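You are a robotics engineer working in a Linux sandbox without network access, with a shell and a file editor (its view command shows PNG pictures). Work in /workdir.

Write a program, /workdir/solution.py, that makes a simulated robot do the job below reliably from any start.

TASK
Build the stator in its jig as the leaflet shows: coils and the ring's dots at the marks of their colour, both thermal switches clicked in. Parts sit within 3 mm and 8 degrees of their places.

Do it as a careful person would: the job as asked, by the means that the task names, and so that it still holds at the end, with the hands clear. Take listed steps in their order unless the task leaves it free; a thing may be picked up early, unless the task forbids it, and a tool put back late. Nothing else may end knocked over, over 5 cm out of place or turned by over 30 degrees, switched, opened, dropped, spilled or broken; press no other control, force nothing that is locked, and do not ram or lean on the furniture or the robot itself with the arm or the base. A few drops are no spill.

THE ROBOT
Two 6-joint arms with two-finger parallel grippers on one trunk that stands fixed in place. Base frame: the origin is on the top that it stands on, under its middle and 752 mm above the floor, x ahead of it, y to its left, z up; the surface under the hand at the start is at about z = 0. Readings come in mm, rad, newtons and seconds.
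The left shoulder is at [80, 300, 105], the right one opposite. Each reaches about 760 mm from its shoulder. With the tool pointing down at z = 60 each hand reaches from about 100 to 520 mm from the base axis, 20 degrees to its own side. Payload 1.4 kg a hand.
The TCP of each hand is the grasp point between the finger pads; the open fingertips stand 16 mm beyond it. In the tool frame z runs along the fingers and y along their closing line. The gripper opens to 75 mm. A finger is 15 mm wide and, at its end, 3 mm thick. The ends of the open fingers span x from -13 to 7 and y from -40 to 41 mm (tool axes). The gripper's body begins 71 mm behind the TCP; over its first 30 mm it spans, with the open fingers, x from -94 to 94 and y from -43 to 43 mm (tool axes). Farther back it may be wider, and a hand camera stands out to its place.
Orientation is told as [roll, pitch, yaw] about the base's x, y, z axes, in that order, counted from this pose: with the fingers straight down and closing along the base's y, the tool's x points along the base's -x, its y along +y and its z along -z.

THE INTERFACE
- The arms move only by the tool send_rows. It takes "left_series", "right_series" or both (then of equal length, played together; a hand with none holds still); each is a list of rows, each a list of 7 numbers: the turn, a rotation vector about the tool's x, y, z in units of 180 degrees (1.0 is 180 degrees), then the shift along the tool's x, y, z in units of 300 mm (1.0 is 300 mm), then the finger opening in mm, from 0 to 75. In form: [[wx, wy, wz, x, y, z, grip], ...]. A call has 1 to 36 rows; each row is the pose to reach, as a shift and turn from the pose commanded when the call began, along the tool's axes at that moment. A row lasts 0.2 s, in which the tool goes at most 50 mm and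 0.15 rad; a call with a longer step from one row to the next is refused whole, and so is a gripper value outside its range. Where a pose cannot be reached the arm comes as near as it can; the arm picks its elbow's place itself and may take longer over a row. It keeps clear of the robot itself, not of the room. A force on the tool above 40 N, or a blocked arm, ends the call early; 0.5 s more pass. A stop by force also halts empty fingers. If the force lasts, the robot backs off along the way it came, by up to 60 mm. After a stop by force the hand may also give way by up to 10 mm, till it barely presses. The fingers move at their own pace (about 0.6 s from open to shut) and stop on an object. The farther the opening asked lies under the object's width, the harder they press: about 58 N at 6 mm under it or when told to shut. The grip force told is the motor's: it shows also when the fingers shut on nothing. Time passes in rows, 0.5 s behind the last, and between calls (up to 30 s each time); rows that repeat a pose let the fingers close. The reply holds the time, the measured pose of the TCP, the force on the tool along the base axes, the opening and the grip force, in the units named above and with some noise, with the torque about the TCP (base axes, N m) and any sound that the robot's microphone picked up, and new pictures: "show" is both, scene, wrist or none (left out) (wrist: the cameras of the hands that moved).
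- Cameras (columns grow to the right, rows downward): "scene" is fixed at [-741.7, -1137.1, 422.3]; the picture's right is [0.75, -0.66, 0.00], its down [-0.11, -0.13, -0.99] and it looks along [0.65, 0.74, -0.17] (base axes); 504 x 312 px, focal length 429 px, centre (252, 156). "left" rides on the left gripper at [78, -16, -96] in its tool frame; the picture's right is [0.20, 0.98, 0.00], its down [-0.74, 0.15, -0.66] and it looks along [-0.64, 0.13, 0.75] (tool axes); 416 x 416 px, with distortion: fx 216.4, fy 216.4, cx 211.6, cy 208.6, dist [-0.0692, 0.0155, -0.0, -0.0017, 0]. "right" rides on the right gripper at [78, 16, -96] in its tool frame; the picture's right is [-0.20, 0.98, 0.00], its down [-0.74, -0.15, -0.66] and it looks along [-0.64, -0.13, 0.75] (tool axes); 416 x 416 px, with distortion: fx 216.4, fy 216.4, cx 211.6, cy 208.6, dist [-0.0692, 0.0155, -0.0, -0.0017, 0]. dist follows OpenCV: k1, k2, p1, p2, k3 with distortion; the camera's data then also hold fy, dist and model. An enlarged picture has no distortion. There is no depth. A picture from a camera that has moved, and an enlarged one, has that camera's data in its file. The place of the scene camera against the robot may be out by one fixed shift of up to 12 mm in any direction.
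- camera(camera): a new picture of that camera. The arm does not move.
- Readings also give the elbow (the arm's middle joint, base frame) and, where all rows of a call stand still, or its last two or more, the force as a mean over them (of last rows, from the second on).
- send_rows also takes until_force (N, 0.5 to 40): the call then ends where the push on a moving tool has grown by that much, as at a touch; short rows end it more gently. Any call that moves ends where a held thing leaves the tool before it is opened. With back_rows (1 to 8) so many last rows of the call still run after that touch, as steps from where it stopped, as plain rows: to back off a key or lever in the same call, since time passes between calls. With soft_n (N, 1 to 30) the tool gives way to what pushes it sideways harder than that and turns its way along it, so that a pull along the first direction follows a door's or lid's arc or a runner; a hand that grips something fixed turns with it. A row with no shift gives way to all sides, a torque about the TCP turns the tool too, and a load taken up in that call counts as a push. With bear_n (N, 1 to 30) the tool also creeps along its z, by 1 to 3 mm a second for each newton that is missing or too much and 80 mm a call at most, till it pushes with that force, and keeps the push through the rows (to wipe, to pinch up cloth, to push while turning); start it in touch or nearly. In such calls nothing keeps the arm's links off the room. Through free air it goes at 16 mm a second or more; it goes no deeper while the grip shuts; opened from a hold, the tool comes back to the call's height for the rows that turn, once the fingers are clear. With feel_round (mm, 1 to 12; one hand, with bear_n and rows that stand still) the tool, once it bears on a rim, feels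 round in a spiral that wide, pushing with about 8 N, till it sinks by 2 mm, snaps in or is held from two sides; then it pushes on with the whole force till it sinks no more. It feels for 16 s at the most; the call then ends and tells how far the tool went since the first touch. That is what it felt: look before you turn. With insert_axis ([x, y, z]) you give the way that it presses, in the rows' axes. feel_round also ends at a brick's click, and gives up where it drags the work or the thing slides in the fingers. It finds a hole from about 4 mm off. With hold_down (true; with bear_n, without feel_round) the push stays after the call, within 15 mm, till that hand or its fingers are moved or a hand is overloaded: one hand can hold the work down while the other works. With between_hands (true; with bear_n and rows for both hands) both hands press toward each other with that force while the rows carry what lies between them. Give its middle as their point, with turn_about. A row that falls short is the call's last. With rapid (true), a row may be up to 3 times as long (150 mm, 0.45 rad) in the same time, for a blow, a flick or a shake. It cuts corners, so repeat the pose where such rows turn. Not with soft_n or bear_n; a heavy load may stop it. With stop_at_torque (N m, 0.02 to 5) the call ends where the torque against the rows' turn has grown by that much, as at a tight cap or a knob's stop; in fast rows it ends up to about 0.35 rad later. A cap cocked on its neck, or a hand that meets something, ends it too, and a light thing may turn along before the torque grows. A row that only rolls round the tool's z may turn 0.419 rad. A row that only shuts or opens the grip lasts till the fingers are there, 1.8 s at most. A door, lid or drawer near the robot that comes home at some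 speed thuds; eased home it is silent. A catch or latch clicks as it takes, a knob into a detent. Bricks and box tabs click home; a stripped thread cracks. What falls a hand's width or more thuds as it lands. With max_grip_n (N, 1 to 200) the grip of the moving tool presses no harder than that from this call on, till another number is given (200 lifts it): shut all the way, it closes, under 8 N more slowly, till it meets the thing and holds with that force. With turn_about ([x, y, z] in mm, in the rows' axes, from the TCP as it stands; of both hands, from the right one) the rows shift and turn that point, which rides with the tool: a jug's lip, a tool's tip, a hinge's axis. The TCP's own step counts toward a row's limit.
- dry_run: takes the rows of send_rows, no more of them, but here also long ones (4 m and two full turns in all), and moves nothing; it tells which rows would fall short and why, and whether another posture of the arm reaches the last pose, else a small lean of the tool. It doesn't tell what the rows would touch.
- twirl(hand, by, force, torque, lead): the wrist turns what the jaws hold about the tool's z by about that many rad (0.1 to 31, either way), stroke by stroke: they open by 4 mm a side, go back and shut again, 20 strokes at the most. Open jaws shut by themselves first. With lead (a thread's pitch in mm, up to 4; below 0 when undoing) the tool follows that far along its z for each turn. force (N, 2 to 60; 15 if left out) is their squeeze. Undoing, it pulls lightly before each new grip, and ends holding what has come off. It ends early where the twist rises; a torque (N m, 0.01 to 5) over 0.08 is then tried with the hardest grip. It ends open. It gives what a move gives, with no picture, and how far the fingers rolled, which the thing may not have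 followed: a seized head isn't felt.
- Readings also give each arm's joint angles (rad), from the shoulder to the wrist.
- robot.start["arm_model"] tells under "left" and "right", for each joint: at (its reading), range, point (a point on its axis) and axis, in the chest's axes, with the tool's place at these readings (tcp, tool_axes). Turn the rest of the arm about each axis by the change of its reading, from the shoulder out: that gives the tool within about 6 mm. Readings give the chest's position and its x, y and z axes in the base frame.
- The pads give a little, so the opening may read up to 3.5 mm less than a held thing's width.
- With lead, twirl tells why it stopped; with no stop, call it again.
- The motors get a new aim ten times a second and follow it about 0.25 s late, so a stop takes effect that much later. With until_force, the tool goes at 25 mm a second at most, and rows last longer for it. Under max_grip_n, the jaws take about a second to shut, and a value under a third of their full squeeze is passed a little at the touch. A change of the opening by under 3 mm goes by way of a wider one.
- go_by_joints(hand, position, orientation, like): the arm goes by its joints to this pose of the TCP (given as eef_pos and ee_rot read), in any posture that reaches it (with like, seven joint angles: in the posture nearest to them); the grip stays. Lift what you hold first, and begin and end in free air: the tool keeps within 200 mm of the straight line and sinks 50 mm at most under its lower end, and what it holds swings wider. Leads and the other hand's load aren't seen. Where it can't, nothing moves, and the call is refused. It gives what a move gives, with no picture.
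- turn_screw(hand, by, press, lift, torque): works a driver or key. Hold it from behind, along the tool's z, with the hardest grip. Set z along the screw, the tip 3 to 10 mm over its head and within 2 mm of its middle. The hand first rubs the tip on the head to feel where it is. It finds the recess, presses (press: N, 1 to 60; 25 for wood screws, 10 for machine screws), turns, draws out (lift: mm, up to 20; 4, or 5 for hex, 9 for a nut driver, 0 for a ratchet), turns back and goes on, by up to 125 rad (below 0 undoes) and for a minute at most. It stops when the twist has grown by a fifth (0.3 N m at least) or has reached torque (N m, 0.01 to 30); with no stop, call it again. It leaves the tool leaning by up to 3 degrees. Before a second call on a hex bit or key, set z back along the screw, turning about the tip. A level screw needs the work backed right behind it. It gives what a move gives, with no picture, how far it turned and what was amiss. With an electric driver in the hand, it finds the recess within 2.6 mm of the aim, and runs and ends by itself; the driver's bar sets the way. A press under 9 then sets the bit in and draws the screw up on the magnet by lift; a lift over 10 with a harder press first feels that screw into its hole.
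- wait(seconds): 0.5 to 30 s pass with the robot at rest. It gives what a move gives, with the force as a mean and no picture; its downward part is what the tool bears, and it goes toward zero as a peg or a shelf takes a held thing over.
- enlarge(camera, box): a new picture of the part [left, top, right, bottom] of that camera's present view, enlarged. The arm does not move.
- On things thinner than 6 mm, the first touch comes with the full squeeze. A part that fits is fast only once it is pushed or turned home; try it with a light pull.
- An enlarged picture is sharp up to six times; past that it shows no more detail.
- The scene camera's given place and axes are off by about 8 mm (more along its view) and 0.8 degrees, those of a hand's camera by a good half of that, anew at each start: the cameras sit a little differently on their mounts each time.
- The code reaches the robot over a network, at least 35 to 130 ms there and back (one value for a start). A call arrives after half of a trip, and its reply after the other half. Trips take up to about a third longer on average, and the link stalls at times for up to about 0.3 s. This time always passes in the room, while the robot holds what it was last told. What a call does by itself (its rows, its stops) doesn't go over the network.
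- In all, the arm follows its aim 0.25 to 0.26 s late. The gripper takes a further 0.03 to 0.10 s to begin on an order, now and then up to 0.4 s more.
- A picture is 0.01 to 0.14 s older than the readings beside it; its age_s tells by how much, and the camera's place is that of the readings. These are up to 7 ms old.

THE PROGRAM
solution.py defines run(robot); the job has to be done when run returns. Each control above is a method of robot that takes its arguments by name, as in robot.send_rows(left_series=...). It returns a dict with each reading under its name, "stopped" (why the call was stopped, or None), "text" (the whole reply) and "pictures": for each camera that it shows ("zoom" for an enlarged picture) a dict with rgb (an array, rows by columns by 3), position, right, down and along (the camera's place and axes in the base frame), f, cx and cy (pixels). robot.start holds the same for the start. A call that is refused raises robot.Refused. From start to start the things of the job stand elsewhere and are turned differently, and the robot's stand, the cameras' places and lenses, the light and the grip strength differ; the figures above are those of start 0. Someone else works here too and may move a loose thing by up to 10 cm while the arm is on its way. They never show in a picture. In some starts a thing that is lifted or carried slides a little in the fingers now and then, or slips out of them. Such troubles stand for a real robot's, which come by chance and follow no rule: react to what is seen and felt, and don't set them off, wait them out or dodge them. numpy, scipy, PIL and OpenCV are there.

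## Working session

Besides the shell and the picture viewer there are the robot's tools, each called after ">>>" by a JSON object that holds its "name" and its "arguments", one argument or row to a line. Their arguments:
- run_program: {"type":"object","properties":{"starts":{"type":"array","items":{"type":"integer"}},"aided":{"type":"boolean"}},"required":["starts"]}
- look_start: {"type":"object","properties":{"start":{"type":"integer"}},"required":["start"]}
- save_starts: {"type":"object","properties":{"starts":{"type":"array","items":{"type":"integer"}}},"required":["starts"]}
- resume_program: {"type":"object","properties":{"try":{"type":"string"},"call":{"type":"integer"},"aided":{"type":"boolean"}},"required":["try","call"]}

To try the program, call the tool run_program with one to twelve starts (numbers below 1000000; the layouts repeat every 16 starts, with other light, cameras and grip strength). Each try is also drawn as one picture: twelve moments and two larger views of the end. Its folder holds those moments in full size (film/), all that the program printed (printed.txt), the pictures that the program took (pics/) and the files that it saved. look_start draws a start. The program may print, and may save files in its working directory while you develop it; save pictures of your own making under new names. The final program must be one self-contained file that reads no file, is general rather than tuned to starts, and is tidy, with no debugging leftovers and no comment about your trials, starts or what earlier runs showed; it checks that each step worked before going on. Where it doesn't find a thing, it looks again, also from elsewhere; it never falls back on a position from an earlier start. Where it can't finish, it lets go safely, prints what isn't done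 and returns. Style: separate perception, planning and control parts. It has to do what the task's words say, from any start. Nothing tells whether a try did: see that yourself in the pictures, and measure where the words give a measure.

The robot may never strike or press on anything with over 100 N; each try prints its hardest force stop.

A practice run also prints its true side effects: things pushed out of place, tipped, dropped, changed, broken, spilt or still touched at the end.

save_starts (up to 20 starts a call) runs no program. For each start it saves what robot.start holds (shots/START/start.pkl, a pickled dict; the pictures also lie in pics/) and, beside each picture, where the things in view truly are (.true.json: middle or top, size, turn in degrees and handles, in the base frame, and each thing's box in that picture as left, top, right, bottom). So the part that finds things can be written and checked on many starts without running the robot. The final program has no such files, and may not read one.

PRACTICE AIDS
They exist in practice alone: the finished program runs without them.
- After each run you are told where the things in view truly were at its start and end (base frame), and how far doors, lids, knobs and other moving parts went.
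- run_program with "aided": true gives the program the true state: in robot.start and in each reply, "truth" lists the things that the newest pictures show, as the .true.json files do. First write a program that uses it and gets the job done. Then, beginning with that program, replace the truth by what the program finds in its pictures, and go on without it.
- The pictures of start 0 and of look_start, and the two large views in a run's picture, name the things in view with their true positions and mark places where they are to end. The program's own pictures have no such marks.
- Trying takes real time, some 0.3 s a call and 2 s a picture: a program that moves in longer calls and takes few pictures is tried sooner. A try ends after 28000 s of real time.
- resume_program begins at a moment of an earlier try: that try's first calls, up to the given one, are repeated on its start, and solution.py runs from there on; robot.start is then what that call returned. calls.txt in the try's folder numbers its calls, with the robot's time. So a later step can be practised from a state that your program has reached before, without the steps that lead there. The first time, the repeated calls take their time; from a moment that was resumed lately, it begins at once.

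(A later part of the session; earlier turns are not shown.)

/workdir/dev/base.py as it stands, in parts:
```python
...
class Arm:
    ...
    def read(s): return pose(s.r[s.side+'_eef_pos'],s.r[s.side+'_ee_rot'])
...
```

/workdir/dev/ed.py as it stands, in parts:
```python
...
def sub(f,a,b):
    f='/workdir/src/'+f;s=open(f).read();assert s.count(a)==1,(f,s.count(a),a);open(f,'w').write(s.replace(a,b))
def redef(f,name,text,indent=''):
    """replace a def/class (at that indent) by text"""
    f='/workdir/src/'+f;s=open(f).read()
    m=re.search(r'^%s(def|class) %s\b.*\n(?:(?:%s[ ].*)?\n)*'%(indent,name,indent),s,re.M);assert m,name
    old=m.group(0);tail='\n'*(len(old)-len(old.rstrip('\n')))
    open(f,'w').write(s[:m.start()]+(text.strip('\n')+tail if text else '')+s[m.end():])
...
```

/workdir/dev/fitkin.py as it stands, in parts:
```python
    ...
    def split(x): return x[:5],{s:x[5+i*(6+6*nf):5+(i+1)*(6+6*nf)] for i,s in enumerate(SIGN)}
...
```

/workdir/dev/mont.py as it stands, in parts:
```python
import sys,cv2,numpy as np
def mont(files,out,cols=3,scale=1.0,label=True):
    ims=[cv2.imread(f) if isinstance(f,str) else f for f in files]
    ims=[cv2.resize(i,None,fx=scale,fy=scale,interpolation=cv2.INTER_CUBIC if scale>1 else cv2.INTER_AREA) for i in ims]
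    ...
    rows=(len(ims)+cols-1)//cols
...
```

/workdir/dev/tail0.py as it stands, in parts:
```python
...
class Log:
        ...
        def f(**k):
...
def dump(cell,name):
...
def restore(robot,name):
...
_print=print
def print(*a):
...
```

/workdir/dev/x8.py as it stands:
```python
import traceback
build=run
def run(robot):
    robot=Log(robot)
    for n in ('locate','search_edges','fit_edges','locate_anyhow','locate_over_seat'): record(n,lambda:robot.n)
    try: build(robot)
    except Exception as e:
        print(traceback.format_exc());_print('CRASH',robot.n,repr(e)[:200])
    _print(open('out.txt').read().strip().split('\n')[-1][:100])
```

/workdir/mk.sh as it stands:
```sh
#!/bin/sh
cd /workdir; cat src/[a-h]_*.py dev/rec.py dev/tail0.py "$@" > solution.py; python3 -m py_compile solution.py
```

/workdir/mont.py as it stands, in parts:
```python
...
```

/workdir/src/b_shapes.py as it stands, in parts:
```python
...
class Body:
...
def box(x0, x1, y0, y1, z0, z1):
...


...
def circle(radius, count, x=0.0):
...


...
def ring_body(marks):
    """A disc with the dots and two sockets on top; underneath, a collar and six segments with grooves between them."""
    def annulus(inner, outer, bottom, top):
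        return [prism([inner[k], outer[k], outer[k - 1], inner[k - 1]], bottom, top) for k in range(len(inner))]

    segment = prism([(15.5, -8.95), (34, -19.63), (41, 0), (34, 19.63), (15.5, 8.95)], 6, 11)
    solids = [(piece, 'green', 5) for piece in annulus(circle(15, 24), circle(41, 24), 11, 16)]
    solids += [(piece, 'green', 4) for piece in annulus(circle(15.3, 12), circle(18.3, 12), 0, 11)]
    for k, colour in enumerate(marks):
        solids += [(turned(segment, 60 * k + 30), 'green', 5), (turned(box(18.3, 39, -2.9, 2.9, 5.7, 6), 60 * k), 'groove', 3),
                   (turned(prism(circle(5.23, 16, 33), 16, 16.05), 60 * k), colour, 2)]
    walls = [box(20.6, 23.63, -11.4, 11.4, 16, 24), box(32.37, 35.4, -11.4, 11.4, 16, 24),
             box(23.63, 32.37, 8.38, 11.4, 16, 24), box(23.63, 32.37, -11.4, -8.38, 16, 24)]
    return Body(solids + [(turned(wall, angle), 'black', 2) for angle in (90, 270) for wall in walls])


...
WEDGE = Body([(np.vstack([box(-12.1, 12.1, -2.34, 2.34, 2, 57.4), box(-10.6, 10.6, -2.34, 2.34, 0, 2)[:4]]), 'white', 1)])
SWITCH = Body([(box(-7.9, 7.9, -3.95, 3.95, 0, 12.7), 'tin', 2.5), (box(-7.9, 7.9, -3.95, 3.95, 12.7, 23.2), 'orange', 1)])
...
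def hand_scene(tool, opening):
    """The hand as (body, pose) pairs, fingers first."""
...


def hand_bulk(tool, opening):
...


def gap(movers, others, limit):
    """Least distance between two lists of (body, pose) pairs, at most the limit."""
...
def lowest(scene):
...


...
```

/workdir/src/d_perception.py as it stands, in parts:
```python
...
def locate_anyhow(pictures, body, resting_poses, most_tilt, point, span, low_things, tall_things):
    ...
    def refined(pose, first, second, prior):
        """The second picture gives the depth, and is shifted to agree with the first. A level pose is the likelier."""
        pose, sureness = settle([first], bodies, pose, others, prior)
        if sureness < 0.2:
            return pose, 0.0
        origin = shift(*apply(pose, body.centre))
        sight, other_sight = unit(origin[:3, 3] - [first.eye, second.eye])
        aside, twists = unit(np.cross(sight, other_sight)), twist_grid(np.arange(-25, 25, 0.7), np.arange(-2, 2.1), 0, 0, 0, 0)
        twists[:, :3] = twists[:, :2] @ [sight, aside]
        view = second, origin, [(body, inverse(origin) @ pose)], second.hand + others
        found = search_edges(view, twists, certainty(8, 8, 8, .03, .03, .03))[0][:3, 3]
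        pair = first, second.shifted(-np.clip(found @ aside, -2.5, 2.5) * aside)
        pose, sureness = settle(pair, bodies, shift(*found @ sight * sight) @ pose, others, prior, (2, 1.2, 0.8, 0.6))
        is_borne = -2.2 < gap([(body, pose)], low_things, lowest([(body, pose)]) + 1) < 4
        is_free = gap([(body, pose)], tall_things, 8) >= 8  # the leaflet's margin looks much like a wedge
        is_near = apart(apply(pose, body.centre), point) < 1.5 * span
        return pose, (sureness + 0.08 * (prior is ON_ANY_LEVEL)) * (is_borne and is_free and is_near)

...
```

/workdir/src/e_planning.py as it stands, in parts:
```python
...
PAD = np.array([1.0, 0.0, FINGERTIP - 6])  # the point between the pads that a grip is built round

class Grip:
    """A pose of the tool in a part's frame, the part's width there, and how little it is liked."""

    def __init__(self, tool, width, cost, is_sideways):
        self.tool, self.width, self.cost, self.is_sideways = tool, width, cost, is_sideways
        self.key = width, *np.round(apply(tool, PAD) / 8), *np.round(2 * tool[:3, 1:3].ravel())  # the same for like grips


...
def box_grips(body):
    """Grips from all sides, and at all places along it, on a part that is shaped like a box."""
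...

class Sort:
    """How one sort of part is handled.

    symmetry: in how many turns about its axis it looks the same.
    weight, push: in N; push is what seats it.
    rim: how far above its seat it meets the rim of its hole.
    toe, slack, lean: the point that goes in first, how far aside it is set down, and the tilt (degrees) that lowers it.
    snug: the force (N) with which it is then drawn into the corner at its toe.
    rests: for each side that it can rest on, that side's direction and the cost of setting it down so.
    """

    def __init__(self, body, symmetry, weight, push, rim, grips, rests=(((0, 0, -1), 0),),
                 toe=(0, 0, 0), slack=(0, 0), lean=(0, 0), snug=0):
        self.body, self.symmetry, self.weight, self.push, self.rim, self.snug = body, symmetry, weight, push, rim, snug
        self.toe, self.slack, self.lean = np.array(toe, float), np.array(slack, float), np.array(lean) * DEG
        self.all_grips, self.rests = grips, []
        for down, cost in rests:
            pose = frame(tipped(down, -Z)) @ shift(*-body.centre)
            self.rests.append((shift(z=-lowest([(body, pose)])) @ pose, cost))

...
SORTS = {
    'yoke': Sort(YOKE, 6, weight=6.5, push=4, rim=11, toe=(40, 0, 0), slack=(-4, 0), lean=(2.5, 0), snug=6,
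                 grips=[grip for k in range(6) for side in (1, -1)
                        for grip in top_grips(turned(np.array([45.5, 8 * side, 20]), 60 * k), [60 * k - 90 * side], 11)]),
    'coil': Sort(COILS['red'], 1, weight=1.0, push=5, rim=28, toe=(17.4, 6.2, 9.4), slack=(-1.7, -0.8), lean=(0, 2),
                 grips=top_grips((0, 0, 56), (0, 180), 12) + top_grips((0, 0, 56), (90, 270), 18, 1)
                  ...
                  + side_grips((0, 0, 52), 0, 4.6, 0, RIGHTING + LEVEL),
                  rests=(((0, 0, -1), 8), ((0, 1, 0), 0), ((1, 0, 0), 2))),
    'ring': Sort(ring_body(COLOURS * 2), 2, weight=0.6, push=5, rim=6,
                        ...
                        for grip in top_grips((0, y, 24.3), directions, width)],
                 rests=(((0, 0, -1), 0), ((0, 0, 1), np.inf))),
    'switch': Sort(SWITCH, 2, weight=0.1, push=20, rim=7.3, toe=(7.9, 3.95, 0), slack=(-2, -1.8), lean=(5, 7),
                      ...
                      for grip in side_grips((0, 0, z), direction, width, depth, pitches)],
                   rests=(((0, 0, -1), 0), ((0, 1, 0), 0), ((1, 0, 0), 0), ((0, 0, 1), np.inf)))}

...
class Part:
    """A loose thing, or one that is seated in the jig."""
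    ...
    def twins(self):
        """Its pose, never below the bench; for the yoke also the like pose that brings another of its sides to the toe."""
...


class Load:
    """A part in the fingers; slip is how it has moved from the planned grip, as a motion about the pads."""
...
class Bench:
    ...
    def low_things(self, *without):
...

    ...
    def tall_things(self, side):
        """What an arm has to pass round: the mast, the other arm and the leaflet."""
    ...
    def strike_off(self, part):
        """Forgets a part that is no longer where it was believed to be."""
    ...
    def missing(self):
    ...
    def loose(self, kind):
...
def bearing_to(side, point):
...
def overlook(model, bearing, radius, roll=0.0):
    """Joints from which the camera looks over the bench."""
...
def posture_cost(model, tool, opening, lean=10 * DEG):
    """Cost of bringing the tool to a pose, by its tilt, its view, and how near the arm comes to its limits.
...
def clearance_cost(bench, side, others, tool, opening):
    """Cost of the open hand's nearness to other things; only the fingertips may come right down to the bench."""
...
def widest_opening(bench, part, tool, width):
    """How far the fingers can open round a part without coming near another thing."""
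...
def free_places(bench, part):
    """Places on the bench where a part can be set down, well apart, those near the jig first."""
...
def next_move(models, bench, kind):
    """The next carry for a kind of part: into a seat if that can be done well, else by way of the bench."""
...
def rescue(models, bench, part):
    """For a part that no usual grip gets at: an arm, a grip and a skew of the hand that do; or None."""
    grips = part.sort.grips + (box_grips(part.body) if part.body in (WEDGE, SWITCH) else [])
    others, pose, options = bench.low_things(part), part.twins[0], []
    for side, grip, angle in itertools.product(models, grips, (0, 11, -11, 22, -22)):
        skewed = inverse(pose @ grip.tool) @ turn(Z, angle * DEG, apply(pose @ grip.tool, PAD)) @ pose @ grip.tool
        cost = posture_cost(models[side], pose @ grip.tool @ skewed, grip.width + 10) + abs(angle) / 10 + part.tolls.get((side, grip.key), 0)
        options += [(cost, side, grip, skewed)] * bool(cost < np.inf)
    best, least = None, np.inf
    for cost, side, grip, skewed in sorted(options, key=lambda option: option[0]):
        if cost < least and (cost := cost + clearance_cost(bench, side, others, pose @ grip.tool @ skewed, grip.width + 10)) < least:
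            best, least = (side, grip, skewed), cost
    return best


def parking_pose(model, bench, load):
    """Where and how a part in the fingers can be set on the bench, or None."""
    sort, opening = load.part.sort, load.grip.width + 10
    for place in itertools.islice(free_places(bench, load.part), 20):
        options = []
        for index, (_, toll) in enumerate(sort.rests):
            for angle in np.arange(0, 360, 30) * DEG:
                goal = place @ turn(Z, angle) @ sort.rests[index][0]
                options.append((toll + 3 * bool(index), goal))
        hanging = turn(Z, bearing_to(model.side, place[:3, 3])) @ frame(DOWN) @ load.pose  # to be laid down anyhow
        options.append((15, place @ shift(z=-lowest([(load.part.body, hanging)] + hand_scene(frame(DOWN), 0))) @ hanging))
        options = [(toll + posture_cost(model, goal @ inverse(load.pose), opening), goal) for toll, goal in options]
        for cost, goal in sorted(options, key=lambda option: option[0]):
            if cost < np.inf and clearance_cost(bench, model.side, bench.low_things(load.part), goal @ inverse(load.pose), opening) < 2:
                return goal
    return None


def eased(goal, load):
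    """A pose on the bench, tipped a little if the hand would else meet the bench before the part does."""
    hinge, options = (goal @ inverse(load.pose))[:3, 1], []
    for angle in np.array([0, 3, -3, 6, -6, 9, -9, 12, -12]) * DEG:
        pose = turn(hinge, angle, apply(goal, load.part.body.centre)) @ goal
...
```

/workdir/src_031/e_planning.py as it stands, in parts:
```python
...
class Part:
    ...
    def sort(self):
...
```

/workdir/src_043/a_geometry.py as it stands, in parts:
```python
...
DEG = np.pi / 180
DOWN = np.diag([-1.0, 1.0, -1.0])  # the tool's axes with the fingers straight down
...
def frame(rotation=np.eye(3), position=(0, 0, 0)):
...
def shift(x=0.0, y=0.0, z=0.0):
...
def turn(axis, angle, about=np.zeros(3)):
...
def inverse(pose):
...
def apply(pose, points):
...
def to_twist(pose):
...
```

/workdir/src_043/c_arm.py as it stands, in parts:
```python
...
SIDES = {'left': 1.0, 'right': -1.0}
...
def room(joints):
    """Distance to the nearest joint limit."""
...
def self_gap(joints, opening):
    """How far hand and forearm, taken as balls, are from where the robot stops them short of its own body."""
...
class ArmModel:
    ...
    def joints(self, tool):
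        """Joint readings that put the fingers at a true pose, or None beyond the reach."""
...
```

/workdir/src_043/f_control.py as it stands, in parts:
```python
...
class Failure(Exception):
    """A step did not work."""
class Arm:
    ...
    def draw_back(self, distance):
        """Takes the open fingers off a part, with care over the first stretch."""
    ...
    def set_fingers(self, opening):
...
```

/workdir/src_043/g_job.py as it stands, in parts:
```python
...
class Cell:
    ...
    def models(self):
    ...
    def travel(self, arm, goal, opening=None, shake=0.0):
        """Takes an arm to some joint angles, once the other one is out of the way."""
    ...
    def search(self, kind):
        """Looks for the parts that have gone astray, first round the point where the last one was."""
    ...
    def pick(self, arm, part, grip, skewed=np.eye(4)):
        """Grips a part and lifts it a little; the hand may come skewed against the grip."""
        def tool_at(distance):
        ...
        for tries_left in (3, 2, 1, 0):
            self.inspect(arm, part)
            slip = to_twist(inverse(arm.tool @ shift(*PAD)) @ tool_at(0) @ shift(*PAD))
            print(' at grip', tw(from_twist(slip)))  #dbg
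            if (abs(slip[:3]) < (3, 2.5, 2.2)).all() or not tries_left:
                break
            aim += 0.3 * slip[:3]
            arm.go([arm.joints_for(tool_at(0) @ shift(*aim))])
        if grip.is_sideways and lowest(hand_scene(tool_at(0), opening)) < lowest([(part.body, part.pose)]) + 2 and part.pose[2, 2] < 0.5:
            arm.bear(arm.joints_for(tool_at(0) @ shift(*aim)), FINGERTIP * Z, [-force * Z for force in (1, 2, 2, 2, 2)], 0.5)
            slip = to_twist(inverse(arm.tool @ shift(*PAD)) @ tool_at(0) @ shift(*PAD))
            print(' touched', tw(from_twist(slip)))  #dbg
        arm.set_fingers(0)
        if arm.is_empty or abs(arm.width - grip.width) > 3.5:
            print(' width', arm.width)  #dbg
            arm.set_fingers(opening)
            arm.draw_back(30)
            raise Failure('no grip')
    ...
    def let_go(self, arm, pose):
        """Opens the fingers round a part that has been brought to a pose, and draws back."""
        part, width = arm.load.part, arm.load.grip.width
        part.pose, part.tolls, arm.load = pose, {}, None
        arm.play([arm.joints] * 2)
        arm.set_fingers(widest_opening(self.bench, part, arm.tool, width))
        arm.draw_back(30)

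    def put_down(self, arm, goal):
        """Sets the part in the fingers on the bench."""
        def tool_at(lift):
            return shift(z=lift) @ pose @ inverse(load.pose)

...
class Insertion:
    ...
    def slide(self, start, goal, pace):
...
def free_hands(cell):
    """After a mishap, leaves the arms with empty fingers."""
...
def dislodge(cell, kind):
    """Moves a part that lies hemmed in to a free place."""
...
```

View /workdir/pics/m.png

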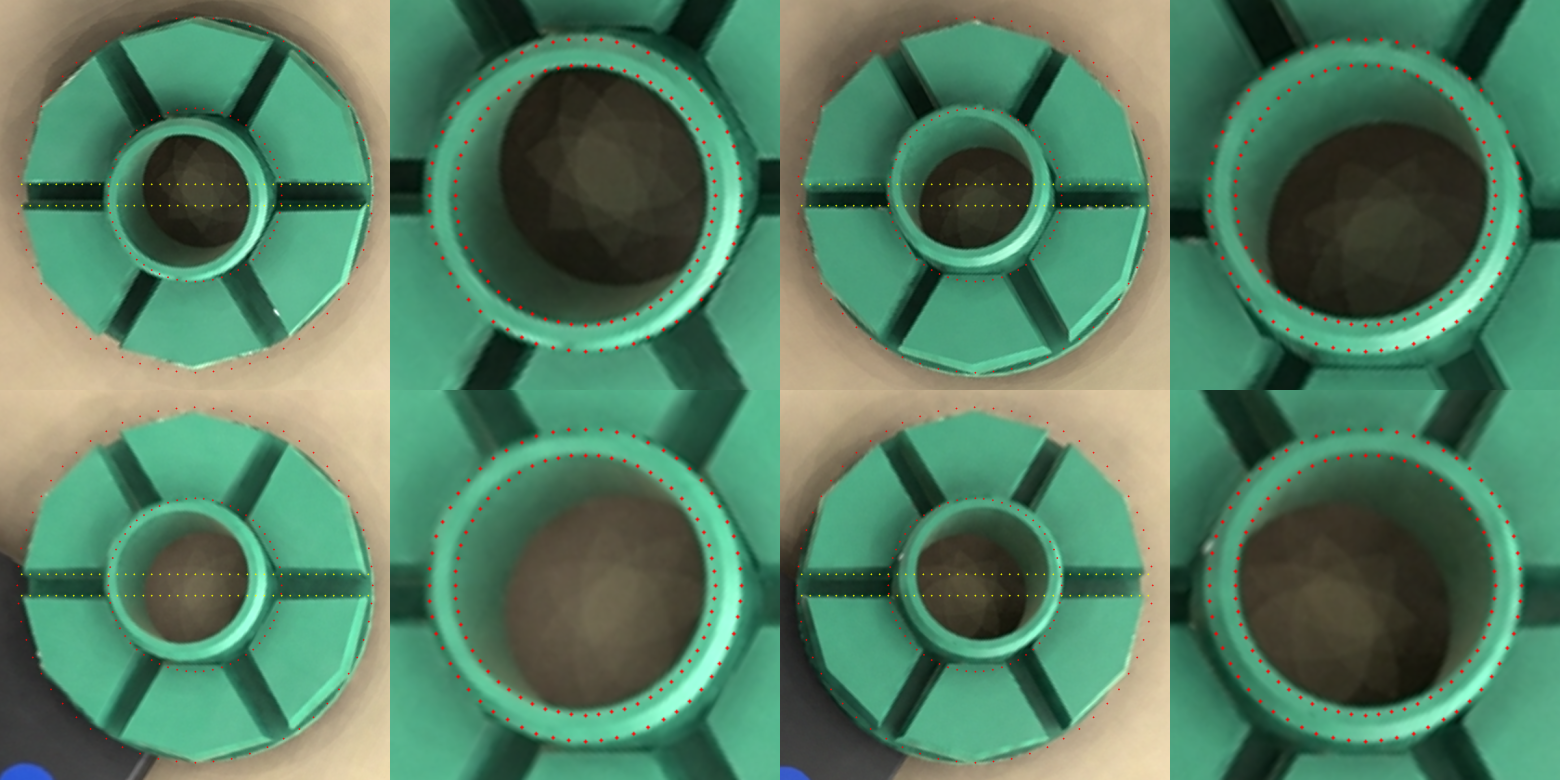

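```bash
cd /workdir && cat > dev/do.py <<'EOF'
from ed import *
sub('b_shapes.py',"(34, -19.63), (41, 0), (34, 19.63)","(33.8, -19.5), (40.5, 0), (33.8, 19.5)")
sub('b_shapes.py',"(piece, 'green', 4) for piece in annulus(circle(15.3, 12), circle(18.3, 12), 0, 11)","(piece, 'green', 0) for piece in annulus(circle(15.2, 12), circle(18.7, 12), 0, 11)")
sub('b_shapes.py',"box(18.3, 39, -2.9, 2.9, 5.7, 6)","box(19.5, 39, -3.2, 3.2, 5.7, 6)")
sub('d_perception.py',"""        is_borne = -2.2 < gap([(body, pose)], low_things, lowest([(body, pose)]) + 1) < 4
""","""        deepest = 8 if body is WEDGE and pose[2, 2] > 0.99 else 2.2  # it may stand in a slot of the rack
        is_borne = -deepest < gap([(body, pose)], low_things, lowest([(body, pose)]) + 1) < 4
""")
sub('e_planning.py',"""class Sort:
""","""COLLAR_GRIPS = [Grip(turn(X, np.pi) @ turn(Z, direction * DEG) @ shift(-3, 0, 2.7) @ turn(Y, 45 * DEG) @ frame(DOWN) @ shift(*-PAD), 37, 0, True)
                for direction in range(0, 360, 15)]  # on the ring as it lies upside down
OVERTURN = -60 * DEG  # the pitch of the hand at which the ring, held so, stands on its rim and leans over


class Sort:
""")
sub('e_planning.py',"""    rests: for each side that it can rest on, that side's direction and the cost of setting it down so.
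""","""    rests: for each side that it can rest on, that side's direction and the cost of setting it down so.
    last_resorts: grips that only serve to get it out of an awkward place.
""")
sub('e_planning.py',"""grips, rests=(((0, 0, -1), 0),),
                 toe""","""grips, rests=(((0, 0, -1), 0),), last_resorts=(),
                 toe""")
sub('e_planning.py',"self.all_grips, self.rests = grips, []","self.all_grips, self.last_resorts, self.rests = grips, list(last_resorts), []")
sub('e_planning.py',"((0, 1, 0), 0), ((1, 0, 0), 2))),","((0, 1, 0), 0), ((1, 0, 0), 2)), last_resorts=box_grips(WEDGE)),")
sub('e_planning.py',"rests=(((0, 0, -1), 0), ((0, 0, 1), np.inf))),","rests=(((0, 0, -1), 0), ((0, 0, 1), np.inf)), last_resorts=COLLAR_GRIPS),")
sub('e_planning.py',"((1, 0, 0), 0), ((0, 0, 1), np.inf)))}","((1, 0, 0), 0), ((0, 0, 1), np.inf)), last_resorts=box_grips(SWITCH))}")
sub('e_planning.py',"""    grips = part.sort.grips + (box_grips(part.body) if part.body in (WEDGE, SWITCH) else [])
    others, pose, options = bench.low_things(part), part.twins[0], []
    for side, grip, angle in itertools.product(models, grips, (0, 11, -11, 22, -22)):
""","""    others, pose, options = bench.low_things(part), part.twins[0], []
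    for side, grip, angle in itertools.product(models, part.sort.grips + part.sort.last_resorts, (0, 11, -11, 22, -22)):
""")
redef('e_planning.py','parking_pose','''
def parking_pose(model, bench, load):
    """Where and how a part in the fingers can be set on the bench, or None; at a pinch, in a pose from which it topples."""
    def is_clear(tool):
        return clearance_cost(bench, model.side, bench.low_things(part), tool, opening) < 2

    part, opening = load.part, load.grip.width + 10
    tool = turn(Y, OVERTURN * (load.grip in COLLAR_GRIPS)) @ frame(DOWN)
    tool = shift(*-apply(tool @ load.pose, part.body.centre)) @ tool
    toppling = shift(z=-lowest([(part.body, tool @ load.pose)] + hand_scene(tool, 0)[:2])) @ tool @ load.pose
    poses = [(toll + 3 * bool(index), rest) for index, (rest, toll) in enumerate(part.sort.rests)] + [(15, toppling)]
    for place in itertools.islice(free_places(bench, part), 20):
        options = []
        for (toll, pose), angle in itertools.product(poses, range(0, 360, 30)):
            goal = place @ turn(Z, angle * DEG) @ pose
            tools = [goal @ inverse(load.pose)] + [goal @ inverse(load.pose) @ BACKING_OUT] * (pose is toppling)
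            options.append((toll + max(posture_cost(model, tool, opening) for tool in tools), goal, tools))
        for cost, goal, tools in sorted(options, key=lambda option: option[0]):
            if cost < np.inf and all(map(is_clear, tools)):
                return goal
    return None
''')
sub('e_planning.py',"""

class Grip:""","""BACKING_OUT = shift(z=-55)  # the tool's way from under a part that topples


class Grip:""")
sub('g_job.py',"""        if grip.is_sideways and lowest(hand_scene(tool_at(0), opening)) < lowest([(part.body, part.pose)]) + 2 and part.pose[2, 2] < 0.5:
""","""        is_low = part.pose[2, 2] < 0.5 and lowest(hand_scene(tool_at(0), opening)) < lowest([(part.body, part.pose)]) + 2
        if grip.is_sideways and is_low or grip in COLLAR_GRIPS:  # little to hold it by: the fingertips go down till they touch
""")
sub('g_job.py',"""        arm.set_fingers(widest_opening(self.bench, part, arm.tool, width))
        arm.draw_back(30)
""","""        arm.set_fingers(widest_opening(self.bench, part, arm.tool, width))
        if part.seated or part.rests_level:
            arm.draw_back(30)
        else:
            self.bench.strike_off(part)
            arm.slide(arm.tool, arm.tool @ BACKING_OUT, 5)
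""")
EOF
cd dev && python3 do.py && cd .. && grep -n -B3 -A3 "^BACKING_OUT" src/e_planning.py && cat > dev/t21.py <<'EOF'
exec(open('/workdir/dev/sl.py').read())
for run,st,c in (('043_start96',781,(212.5,-115.5)),('043_start101',None,(244.2,-13))):
    fs=sorted(glob.glob('/workdir/runs/'+run+'/state*.pkl'),key=lambda f:int(f.split('state')[-1][:-4]))
    cell=restore(None,fs[-1]);b=cell.bench
    b.parts=[p for p in b.parts if p.kind!='ring']
    part=Part('ring',ring_body(b.marks),shift(*c)@SORTS['ring'].rests[1][0]);b.parts.append(part)
    t=time.time();print(run,fs,next_move(cell.models,b,'ring'),time.time()-t)
    side,grip,sk=rescue(cell.models,b,part);print(side,grip in COLLAR_GRIPS,to_twist(sk),time.time()-t)
    tool=part.pose@grip.tool;print('start',tool[:3,2],[round(lowest([h]),1) for h in hand_bulk(tool,48)],gap(hand_bulk(tool,48),[(part.body,part.pose)],5))
    load=Load(part,grip,np.eye(4));goal=parking_pose(cell.models[side],b,load);print(goal,time.time()-t)
    for g in (goal,eased(goal,load)):
        tool=g@inverse(load.pose);print('end',np.arccos(g[2,2])/DEG,tool[:3,2],[round(lowest([h]),1) for h in hand_bulk(tool,48)],cell.models[side].joints(tool))
EOF
python3 dev/t21.py; python3 dev/t15.py "{'043_start96':[452,473,526]}"
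```

```text
9-WORK_RADIUS = 610  # round the jig; nothing is looked for farther out
10-REGRIP_COST = 2.0
11-PAD = np.array([1.0, 0.0, FINGERTIP - 6])  # the point between the pads that a grip is built round
12:BACKING_OUT = shift(z=-55)  # the tool's way from under a part that topples
13-
14-
15-class Grip:
043_start96 ['/workdir/runs/043_start96/state101.pkl', '/workdir/runs/043_start96/state125.pkl', '/workdir/runs/043_start96/state157.pkl', '/workdir/runs/043_start96/state184.pkl', '/workdir/runs/043_start96/state209.pkl', '/workdir/runs/043_start96/state238.pkl', '/workdir/runs/043_start96/state263.pkl', '/workdir/runs/043_start96/state288.pkl', '/workdir/runs/043_start96/state302.pkl', '/workdir/runs/043_start96/state323.pkl', '/workdir/runs/043_start96/state440.pkl', '/workdir/runs/043_start96/state607.pkl', '/workdir/runs/043_start96/state636.pkl', '/workdir/runs/043_start96/state665.pkl', '/workdir/runs/043_start96/state692.pkl', '/workdir/runs/043_start96/state718.pkl', '/workdir/runs/043_start96/state768.pkl', '/workdir/runs/043_start96/state781.pkl', '/workdir/runs/043_start96/state862.pkl'] None 8.705012083053589
right True [-0.  0.  0.  0.  0.  0.] 9.14328908920288
start [-0.18  0.68 -0.71] [np.float64(18.5), np.float64(18.5), np.float64(4.8), np.float64(39.4)] 0.1975613382360466
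[[  0.54   0.09   0.84 329.96]
 [ -0.8    0.35   0.48 174.2 ]
 [ -0.25  -0.93   0.26  36.76]
 [  0.     0.     0.     1.  ]] 9.54780650138855
end 75.0 [ 0.75  0.43 -0.5 ] [np.float64(25.2), np.float64(25.2), np.float64(59.5), np.float64(3.1)] [ 1.25  0.55  1.75 -0.13  2.18  0.41]
end 78.0 [ 0.73  0.42 -0.54] [np.float64(26.2), np.float64(26.2), np.float64(63.6), np.float64(12.3)] [ 1.24  0.55  1.7  -0.03  2.15  0.43]
043_start101 ['/workdir/runs/043_start101/state98.pkl', '/workdir/runs/043_start101/state122.pkl', '/workdir/runs/043_start101/state147.pkl', '/workdir/runs/043_start101/state174.pkl', '/workdir/runs/043_start101/state199.pkl', '/workdir/runs/043_start101/state226.pkl', '/workdir/runs/043_start101/state253.pkl', '/workdir/runs/043_start101/state282.pkl', '/workdir/runs/043_start101/state296.pkl', '/workdir/runs/043_start101/state315.pkl', '/workdir/runs/043_start101/state337.pkl', '/workdir/runs/043_start101/state372.pkl', '/workdir/runs/043_start101/state410.pkl', '/workdir/runs/043_start101/state437.pkl', '/workdir/runs/043_start101/state468.pkl', '/workdir/runs/043_start101/state501.pkl', '/workdir/runs/043_start101/state539.pkl', '/workdir/runs/043_start101/state593.pkl', '/workdir/runs/043_start101/state605.pkl', '/workdir/runs/043_start101/state690.pkl'] None 7.149569034576416
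right True [-0. -0.  0.  0.  0.  0.] 7.365247964859009
start [-0.35  0.61 -0.71] [np.float64(18.5), np.float64(18.5), np.float64(4.8), np.float64(39.4)] 0.4975613382360464
[[  0.55  -0.06   0.84 309.96]
 [ -0.69   0.55   0.48 234.2 ]
 [ -0.48  -0.84   0.26  36.76]
 [  0.     0.     0.     1.  ]] 7.604358434677124
end 75.0 [ 0.75  0.43 -0.5 ] [np.float64(25.2), np.float64(25.2), np.float64(59.5), np.float64(3.1)] [1.3  0.74 1.43 0.01 2.24 0.43]
end 78.0 [ 0.73  0.42 -0.54] [np.float64(26.2), np.float64(26.2), np.float64(63.6), np.float64(12.3)] [1.29 0.75 1.36 0.12 2.2  0.45]
043_start96 452 wedge 0.06 -> 0.93 (array([ 397.7, -140.9,   33.4]), array([0.  , 0.06, 1.  ]), np.float64(-6.9)) 3s
043_start96 473 wedge 0.25 -> 0.51 (array([ 399.3, -140.5,   34.5]), array([ 0., -0.,  1.]), np.float64(-7.5)) 10s
043_start96 526 wedge 0.12 -> 0.90 (array([ 397.4, -140.4,   32.7]), array([0.  , 0.06, 1.  ]), np.float64(-7.3)) 2s
```

```bash
cd /workdir && cat > dev/do.py <<'EOF'
from ed import *
sub('e_planning.py',"shift(-3, 0, 2.7) @ turn(Y, 45 * DEG)","shift(-1, 0, 2.7) @ turn(Y, 46 * DEG)")
EOF
cd dev && python3 do.py && cd .. && python3 dev/t21.py | grep -E "^(start|end)"; cat dev/tail0.py; cat > dev/x14.py <<'EOF'
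# ring only: own drops and overturning
def assemble(cell):
    b=cell.bench;flips=drops=0
    for it in range(40):
        try:
            free_hands(cell)
            if 'ring' in b.missing():
                cell.search('ring');p=b.loose('ring')[0];print('RING AT',p.centre,p.pose[2,:3]);_print('ring up',p.pose[2,2].round(2),'call',cell.arms['left'].robot.n)
                continue
            p=b.loose('ring')[0]
            if p.pose[2,2]<0.9:
                flips+=1;dislodge(cell,'ring');_print('overturned');continue
            if flips>=2 or drops>=5: break
            side,grip,sk=rescue(cell.models,b,p);arm=cell.arms[side];cell.pick(arm,p,grip,sk);drops+=1
            _done.clear()
            goal=overlook(arm.model,bearing_to(side,b.jig[:3,3]),260)
            cell.travel(arm,goal)
        except Failure as f:
            print('ring:',f)
            if 'own drop' not in str(f): _print('ring:',f,cell.arms['left'].robot.n)
            dump(cell,'state%d.pkl'%cell.arms['left'].robot.n)
            if 'nowhere' in str(f): break
    raise Failure('test over')
EOF
cat > dev/cfg.py <<'EOF'
SEED=0;SPAN=(0.3,0.9)
DROPS={s:dict(ring=1) for s in (96,99,101,109)}
EOF
./mk.sh dev/cfg.py dev/x13.py dev/x14.py dev/x8.py
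```

```text
start [-0.19  0.69 -0.69] [np.float64(18.5), np.float64(18.5), np.float64(2.8), np.float64(37.0)] 0.33995122408928236
end 74.0 [ 0.75  0.43 -0.5 ] [np.float64(26.7), np.float64(26.7), np.float64(61.0), np.float64(4.6)] [ 1.25  0.54  1.75 -0.13  2.18  0.41]
end 74.0 [ 0.75  0.43 -0.5 ] [np.float64(26.7), np.float64(26.7), np.float64(61.0), np.float64(4.6)] [ 1.25  0.54  1.75 -0.13  2.18  0.41]
start [-0.36  0.62 -0.69] [np.float64(18.5), np.float64(18.5), np.float64(2.8), np.float64(37.0)] 0.5037468953495665
end 74.0 [ 0.75  0.43 -0.5 ] [np.float64(26.7), np.float64(26.7), np.float64(61.0), np.float64(4.6)] [1.3  0.73 1.43 0.02 2.24 0.43]
end 74.0 [ 0.75  0.43 -0.5 ] [np.float64(26.7), np.float64(26.7), np.float64(61.0), np.float64(4.6)] [1.3  0.73 1.43 0.02 2.24 0.43]
import pickle, time, os, sys
np.set_printoptions(precision=2,suppress=True,linewidth=200)
class Log:
    def __init__(s,robot): s.r=robot; s.start=robot.start; s.log=[]; s.Refused=robot.Refused; s.n=0
    def __getattr__(s,n):
        def f(**k):
            s.n+=1; r=getattr(s.r,n)(**k); extra=[l for l in r['text'].split('\n') if not l.startswith(('t:','left','right','chest','hardest','stops so')) or 'out of reach' in l] if n in('send_rows','go_by_joints','wait') else []
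            if extra: print('TEXT',s.n,extra,[q for q in r if q not in s.start and 'joints allow' not in q])
            return r
        return f
_fit=fit_edges;DBG=[]
def overlay(picture,scene,count,text=''):
    im=np.clip(picture.rgb[...,::-1]*1.2,0,255).astype(np.uint8).copy()
    if count:
        for u in visible_edges(picture,scene,count)[1]: cv2.circle(im,tuple((u*16).round().astype(int).tolist()),11,(0,255,0),-1,cv2.LINE_AA,4)
    cv2.putText(im,text,(3,14),0,0.5,(0,255,255),1)
    return im
def dump(cell,name):
    b=cell.bench
    S=dict(busy=cell.busy,jig=b.jig,marks=b.marks,rack=b.rack and b.rack[1],leaflet=b.leaflet and (b.leaflet[0].corners,b.leaflet[1]),
      parts=[{k:v for k,v in p.__dict__.items() if k not in('body','sort')} for p in b.parts],losses=b.losses,
      loads={s:a.load and (b.parts.index(a.load.part),a.load.grip.__dict__,a.load.slip) for s,a in cell.arms.items()},
      arms={s:({k:v for k,v in a.__dict__.items() if k not in('robot','model','reply','load','pressed')},a.model.__dict__,{k:v for k,v in a.reply.items() if k!='pictures'}) for s,a in cell.arms.items()})
    pickle.dump(S,open(name,'wb'))
def restore(robot,name):
    S=pickle.load(open(name,'rb'));cell=Cell.__new__(Cell);b=cell.bench=Bench();cell.arms={};cell.busy=S.get('busy',set(SIDES))
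    b.losses=S.get('losses',[]);b.jig,b.marks=S['jig'],S['marks'];b.rack=None if S['rack'] is None else (RACK,S['rack'])
    b.leaflet=S['leaflet'] and (Body([(S['leaflet'][0],'white',0)]),S['leaflet'][1])
    for d in S['parts']:
        p=Part(d['kind'],cell.body_of(d['kind']),d['pose']);p.__dict__.update(d);b.parts.append(p)
    for s,(d,m,r) in S['arms'].items():
        a=cell.arms[s]=Arm.__new__(Arm);a.pressed=None;a.trim,a.arrivals=np.array([-.1,0,-.27,-.1,0,-.1])*DEG*(1 if s=='left' else np.array([0,0,1,0,0,0])),5;a.__dict__.update(d);a.robot=robot;a.reply=r;a.model=ArmModel.__new__(ArmModel);a.model.__dict__.update(m)
        l=S.get('loads',{}).get(s);a.load=l and Load(b.parts[l[0]],Grip(**dict({'is_sideways':False},**l[1])),l[2] if l[2].ndim==2 else from_twist(l[2]))
    return cell
_print=print
def print(*a):
    with open('out.txt','a') as f: _print(*[round(float(x),2) if isinstance(x,(float,np.floating)) else x for x in a],file=f)
def tw(p): return to_twist(p)*(1,1,1,57.3,57.3,57.3)
ARRIVALS=[]

def CHECKPOINT(cell,tag):
    n=cell.arms['left'].robot.n;dump(cell,'state%d.pkl'%n);print('#',n,tag,round(time.process_time()),round(time.time()-T0));pickle.dump(ARRIVALS,open('arrivals.pkl','wb'))
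T0=time.time()

def MISHAP(cell,kind,f):
    n=cell.arms['left'].robot.n;dump(cell,'state%d.pkl'%n);_print(n,kind,str(f)[:90],[(s[0],a.tool[:3,3].round()) for s,a in cell.arms.items() if s in cell.busy])
    global _BAD;_BAD=_BAD+1 if 'nowhere' in str(f) or 'no way' in str(f) else _BAD
    if _BAD>2: raise SystemError('dev abort')
_BAD=0
```

>>> {"name": "run_program", "arguments": {
  "starts": [96,99,101,109]
}}

```text
start 96: the program ran to its end; ended at 403 s after 198 calls; force stops 0; side effects: none; picture: runs/044_start96/film.png
truly, at the start (base frame, mm): stator yoke middle [411.0, 198.0, 14.0], turned -94.0 degrees; red coil middle [177.0, 90.0, 32.0], turned 35.0 degrees; slot wedge middle [400.0, -130.0, 33.0], turned 0.0 degrees; yellow coil middle [402.0, 425.0, 32.0], turned 76.0 degrees; slot wedge middle [400.0, -166.0, 33.0], turned 0.0 degrees; blue coil middle [204.0, 248.0, 32.0], turned 138.0 degrees; slot wedge middle [400.0, -202.0, 33.0], turned 0.0 degrees; red coil middle [397.0, 333.0, 32.0], turned -31.0 degrees; slot wedge middle [400.0, -238.0, 33.0], turned 0.0 degrees; yellow coil middle [280.0, 263.0, 32.0], turned -1.0 degrees; slot wedge middle [400.0, -274.0, 33.0], turned 0.0 degrees; blue coil middle [330.0, 326.0, 32.0], turned 78.0 degrees; slot wedge middle [400.0, -310.0, 33.0], turned 0.0 degrees; link ring middle [188.0, -112.0, 12.0], turned -120.0 degrees; thermal switch middle [288.0, -163.0, 12.0], turned -88.0 degrees; thermal switch middle [293.0, -284.0, 12.0], turned 45.0 degrees
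truly, at the end (base frame, mm): stator yoke middle [411.0, 198.0, 14.0], turned -94.0 degrees; red coil middle [177.0, 90.0, 32.0], turned 35.0 degrees; slot wedge middle [400.0, -130.0, 33.0], turned 0.0 degrees; yellow coil middle [402.0, 425.0, 32.0], turned 76.0 degrees; slot wedge middle [400.0, -166.0, 33.0], turned 0.0 degrees; blue coil middle [204.0, 248.0, 32.0], turned 138.0 degrees; slot wedge middle [400.0, -202.0, 33.0], turned 0.0 degrees; red coil middle [397.0, 333.0, 32.0], turned -31.0 degrees; slot wedge middle [400.0, -238.0, 33.0], turned 0.0 degrees; yellow coil middle [280.0, 263.0, 32.0], turned -1.0 degrees; blue coil middle [330.0, 326.0, 32.0], turned 78.0 degrees; slot wedge middle [400.0, -310.0, 33.0], turned 0.0 degrees; link ring middle [195.0, -101.0, 12.0], turned -95.0 degrees; thermal switch middle [288.0, -163.0, 12.0], turned -88.0 degrees; thermal switch middle [293.0, -284.0, 12.0], turned 45.0 degrees
ring up 1.0 call 121
ring up 1.0 call 140
ring up 1.0 call 159
ring up 1.0 call 178
ring up 1.0 call 197
197 END test over [('r', array([ 194., -112.,  112.]))]
not done: yoke, red, yellow, blue, wedge, ring, switch

start 99: the program ran to its end; ended at 393 s after 197 calls; force stops 0; side effects: none; picture: runs/044_start99/film.png
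truly, at the start (base frame, mm): stator yoke middle [411.0, 163.0, 14.0], turned -95.0 degrees; red coil middle [299.0, 171.0, 32.0], turned -113.0 degrees; slot wedge middle [400.0, -180.0, 33.0], turned 0.0 degrees; yellow coil middle [279.0, 304.0, 32.0], turned -120.0 degrees; slot wedge middle [400.0, -216.0, 33.0], turned 0.0 degrees; blue coil middle [156.0, 277.0, 32.0], turned 70.0 degrees; slot wedge middle [400.0, -252.0, 33.0], turned 0.0 degrees; red coil middle [449.0, 271.0, 32.0], turned -143.0 degrees; slot wedge middle [400.0, -288.0, 33.0], turned 0.0 degrees; yellow coil middle [224.0, 144.0, 32.0], turned -157.0 degrees; slot wedge middle [400.0, -324.0, 33.0], turned 0.0 degrees; blue coil middle [352.0, 298.0, 32.0], turned 170.0 degrees; slot wedge middle [400.0, -360.0, 33.0], turned 0.0 degrees; link ring middle [198.0, -117.0, 12.0], turned -121.0 degrees; thermal switch middle [314.0, -165.0, 12.0], turned 7.0 degrees; thermal switch middle [279.0, -296.0, 12.0], turned -35.0 degrees
truly, at the end (base frame, mm): stator yoke middle [411.0, 163.0, 14.0], turned -95.0 degrees; red coil middle [299.0, 171.0, 32.0], turned -113.0 degrees; slot wedge middle [400.0, -180.0, 33.0], turned 0.0 degrees; yellow coil middle [279.0, 304.0, 32.0], turned -120.0 degrees; slot wedge middle [400.0, -216.0, 33.0], turned 0.0 degrees; blue coil middle [156.0, 277.0, 32.0], turned 70.0 degrees; slot wedge middle [400.0, -252.0, 33.0], turned 0.0 degrees; red coil middle [449.0, 271.0, 32.0], turned -143.0 degrees; slot wedge middle [400.0, -288.0, 33.0], turned 0.0 degrees; yellow coil middle [224.0, 144.0, 32.0], turned -157.0 degrees; slot wedge middle [400.0, -324.0, 33.0], turned 0.0 degrees; blue coil middle [352.0, 298.0, 32.0], turned 170.0 degrees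; slot wedge middle [400.0, -360.0, 33.0], turned 0.0 degrees; link ring middle [210.0, -120.0, 12.0], turned -75.0 degrees; thermal switch middle [314.0, -165.0, 12.0], turned 7.0 degrees; thermal switch middle [279.0, -296.0, 12.0], turned -35.0 degrees
ring up 1.0 call 123
ring: stopped in row 8 (right hand): the held thing left the tool; the commanded pose is now the measured one 134
ring up 1.0 call 140
ring up 1.0 call 159
ring up 1.0 call 177
ring up 1.0 call 196
196 END test over [('r', array([ 200., -124.,  114.]))]
not done: yoke, red, yellow, blue, wedge, ring, switch

start 101: the program ran to its end; ended at 391 s after 195 calls; force stops 0; side effects: none; picture: runs/044_start101/film.png
truly, at the start (base frame, mm): stator yoke middle [390.0, 284.0, 14.0], turned -16.0 degrees; slot wedge middle [400.0, -80.0, 33.0], turned 0.0 degrees; yellow coil middle [498.0, 439.0, 32.0], turned -176.0 degrees; slot wedge middle [400.0, -116.0, 33.0], turned 0.0 degrees; blue coil middle [226.0, 406.0, 32.0], turned -142.0 degrees; slot wedge middle [400.0, -152.0, 33.0], turned 0.0 degrees; red coil middle [393.0, 439.0, 32.0], turned -107.0 degrees; slot wedge middle [400.0, -188.0, 33.0], turned 0.0 degrees; yellow coil middle [239.0, 301.0, 32.0], turned -15.0 degrees; slot wedge middle [400.0, -224.0, 33.0], turned 0.0 degrees; blue coil middle [233.0, 536.0, 32.0], turned 28.0 degrees; slot wedge middle [400.0, -260.0, 33.0], turned 0.0 degrees; link ring middle [208.0, -23.0, 12.0], turned -56.0 degrees; thermal switch middle [334.0, -197.0, 12.0], turned 63.0 degrees; leaflet middle [624.0, 139.0, 133.0], turned -88.0 degrees; wire spool middle [700.0, -370.0, 50.0], turned -82.0 degrees
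truly, at the end (base frame, mm): stator yoke middle [390.0, 284.0, 14.0], turned -16.0 degrees; slot wedge middle [400.0, -80.0, 33.0], turned 0.0 degrees; yellow coil middle [498.0, 439.0, 32.0], turned -176.0 degrees; slot wedge middle [400.0, -116.0, 33.0], turned 0.0 degrees; blue coil middle [226.0, 406.0, 32.0], turned -142.0 degrees; slot wedge middle [400.0, -152.0, 33.0], turned 0.0 degrees; red coil middle [393.0, 439.0, 32.0], turned -107.0 degrees; slot wedge middle [400.0, -188.0, 33.0], turned 0.0 degrees; yellow coil middle [239.0, 301.0, 32.0], turned -15.0 degrees; slot wedge middle [400.0, -224.0, 33.0], turned 0.0 degrees; blue coil middle [233.0, 536.0, 32.0], turned 28.0 degrees; slot wedge middle [400.0, -260.0, 33.0], turned 0.0 degrees; link ring middle [196.0, -61.0, 12.0], turned 29.0 degrees; thermal switch middle [220.0, -115.0, 12.0], turned 137.0 degrees; thermal switch middle [334.0, -197.0, 12.0], turned 63.0 degrees
ring up 1.0 call 118
ring up 1.0 call 137
ring up 1.0 call 156
ring up 1.0 call 175
ring up 1.0 call 194
194 END test over [('r', array([184., -67., 116.]))]
not done: yoke, red, yellow, blue, wedge, ring, switch

start 109: the program ran to its end; ended at 447 s after 209 calls; force stops 0; side effects: none; picture: runs/044_start109/film.png
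truly, at the start (base frame, mm): stator yoke middle [370.0, 185.0, 14.0], turned -173.0 degrees; slot wedge middle [400.0, -130.0, 33.0], turned 0.0 degrees; yellow coil middle [264.0, 388.0, 32.0], turned 107.0 degrees; slot wedge middle [400.0, -166.0, 33.0], turned 0.0 degrees; blue coil middle [302.0, 302.0, 32.0], turned -11.0 degrees; slot wedge middle [400.0, -202.0, 33.0], turned 0.0 degrees; red coil middle [368.0, 293.0, 32.0], turned 92.0 degrees; slot wedge middle [400.0, -238.0, 33.0], turned 0.0 degrees; yellow coil middle [77.0, 141.0, 32.0], turned -177.0 degrees; slot wedge middle [400.0, -274.0, 33.0], turned 0.0 degrees; blue coil middle [272.0, 488.0, 32.0], turned -42.0 degrees; slot wedge middle [400.0, -310.0, 33.0], turned 0.0 degrees; link ring middle [174.0, -105.0, 12.0], turned -134.0 degrees; thermal switch middle [485.0, -347.0, 12.0], turned -77.0 degrees; leaflet middle [612.0, 57.0, 133.0], turned -77.0 degrees; wire spool middle [700.0, -420.0, 50.0], turned -82.0 degrees
truly, at the end (base frame, mm): stator yoke middle [370.0, 185.0, 14.0], turned -173.0 degrees; slot wedge middle [400.0, -130.0, 33.0], turned 0.0 degrees; yellow coil middle [264.0, 388.0, 32.0], turned 107.0 degrees; slot wedge middle [400.0, -166.0, 33.0], turned 0.0 degrees; blue coil middle [302.0, 302.0, 32.0], turned -11.0 degrees; slot wedge middle [400.0, -202.0, 33.0], turned 0.0 degrees; red coil middle [368.0, 293.0, 32.0], turned 92.0 degrees; slot wedge middle [400.0, -238.0, 33.0], turned 0.0 degrees; yellow coil middle [77.0, 141.0, 32.0], turned -177.0 degrees; slot wedge middle [400.0, -274.0, 33.0], turned 0.0 degrees; blue coil middle [272.0, 488.0, 32.0], turned -42.0 degrees; slot wedge middle [400.0, -310.0, 33.0], turned 0.0 degrees; link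 ring middle [203.0, -76.0, 12.0], turned -158.0 degrees; thermal switch middle [485.0, -347.0, 12.0], turned -77.0 degrees
ring: stopped in row 8 (right hand): the held thing left the tool; the commanded pose is now the measured one 111
ring up 1.0 call 118
ring up 1.0 call 136
ring up 1.0 call 154
ring up 1.0 call 172
ring up 1.0 call 190
ring up 1.0 call 208
208 END test over [('r', array([192., -72., 114.]))]
not done: yoke, red, yellow, blue, wedge, ring, switch
```

```bash
cd /workdir && cat > dev/x14.py <<'EOF'
# ring only: own drops and overturning
def assemble(cell):
    b=cell.bench;flips=drops=0
    for it in range(40):
        try:
            free_hands(cell)
            if 'ring' in b.missing():
                cell.search('ring');p=b.loose('ring')[0];print('RING AT',p.centre,p.pose[2,:3]);_print('ring up',p.pose[2,2].round(2),'call',cell.arms['left'].robot.n)
                continue
            p=b.loose('ring')[0]
            if p.pose[2,2]<0.9:
                flips+=1;dislodge(cell,'ring');_print('overturned');continue
            if flips>=3 or drops>=4: break
            side,grip,sk=rescue(cell.models,b,p);arm=cell.arms[side];cell.pick(arm,p,grip,sk);drops+=1
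            load=arm.load;opts=[]
            for place in itertools.islice(free_places(b,p),6):
              for a in range(0,360,30):
                for c in range(0,360,30):
                  for lean in (115,105):
                    pose=place@shift(z=70)@turn(Z,a*DEG)@turn(Y,lean*DEG)@turn(Z,c*DEG)@shift(*-p.body.centre)
                    tool=pose@inverse(load.pose);j=arm.model.joints(tool)
                    if room(j)>0.05 and lowest(hand_bulk(tool,40))>15 and gap(hand_bulk(tool,40),b.low_things(p)+b.tall_things(side),20)>=20 and self_gap(j,40)>10: opts.append((lean+lowest(hand_bulk(tool,40))/10,j))
              if opts: break
            if not opts: _print('no flip pose');raise Failure('nowhere')
            cell.travel(arm,max(opts,key=lambda o:o[0])[1])
            p.pose=arm.tool@load.pose;arm.load=None;arm.set_fingers(60);b.strike_off(p);print('OWN DROP',p.centre)
        except Failure as f:
            print('ring:',f)
            if 'own drop' not in str(f): _print('ring:',f,cell.arms['left'].robot.n)
            dump(cell,'state%d.pkl'%cell.arms['left'].robot.n)
            if 'nowhere' in str(f): break
    raise Failure('test over')
EOF
cat > dev/t22.py <<'EOF'
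exec(open('/workdir/dev/sl.py').read())
for run in ('044_start96','044_start99','044_start101','044_start109'):
    fs=sorted(glob.glob('/workdir/runs/'+run+'/state*.pkl'),key=lambda f:int(f.split('state')[-1][:-4]))
    cell=restore(None,fs[0]);b=cell.bench;p=b.loose('ring')[0]
    side,grip,sk=rescue(cell.models,b,p);arm=cell.arms[side];load=Load(p,grip,np.eye(4));opts=[]
    for place in itertools.islice(free_places(b,p),6):
              for a in range(0,360,30):
                for c in range(0,360,30):
                  for lean in (115,105):
                    pose=place@shift(z=70)@turn(Z,a*DEG)@turn(Y,lean*DEG)@turn(Z,c*DEG)@shift(*-p.body.centre)
                    tool=pose@inverse(load.pose);j=arm.model.joints(tool)
                    if room(j)>0.05 and lowest(hand_bulk(tool,40))>15 and gap(hand_bulk(tool,40),b.low_things(p)+b.tall_things(side),20)>=20 and self_gap(j,40)>10: opts.append((lean+lowest(hand_bulk(tool,40))/10,j))
              if opts: break
    print(run,side,len(opts),opts and max(opts,key=lambda o:o[0]))
EOF
python3 dev/t22.py
```

```text
044_start96 right 0 []
044_start99 right 0 []
044_start101 right 0 []
044_start109 right 0 []
```

```bash
cd /workdir && python3 - <<'EOF'
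for f in ('dev/x14.py','dev/t22.py'):
    s=open(f).read()
    s=s.replace("side,grip,sk=rescue(","p.tolls={(s,g.key):20 for s in SIDES for g in p.sort.grips if g.tool[2,2]<-0.7};side,grip,sk=rescue(").replace("(115,105)","(125,115,105)")
    open(f,'w').write(s)
EOF
python3 dev/t22.py; ./mk.sh dev/x14.py dev/x8.py
```

```text
044_start96 left 1 (np.float64(107.59515490721897), array([-1.05,  0.22,  2.34,  1.24,  0.79,  0.8 ]))
044_start99 left 0 []
044_start101 right 1 (np.float64(107.59515490721897), array([0.23, 0.31, 2.26, 1.34, 1.01, 0.44]))
044_start109 left 1 (np.float64(107.59515490721897), array([ 1.42,  0.55,  1.75,  0.55,  2.51, -1.82]))
```

```bash
cd /workdir && sed -i 's/shift(z=70)/shift(z=80)/; s/for c in range(0,360,30)/for c in range(0,360,90)/; s/for a in range(0,360,30)/for a in range(0,360,10)/; s/(125,115,105)/(135,125,115)/' dev/x14.py dev/t22.py; python3 dev/t22.py; ./mk.sh dev/x14.py dev/x8.py
```

```text
044_start96 left 1 (np.float64(116.62338138888083), array([-0.35,  1.09,  0.92,  1.48,  0.47,  1.23]))
044_start99 left 0 []
044_start101 right 3 (np.float64(116.62338138888084), array([0.01, 0.29, 2.47, 1.28, 0.82, 0.43]))
044_start109 left 1 (np.float64(116.62338138888083), array([ 1.46,  0.77,  1.44,  0.96,  2.69, -1.43]))
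```

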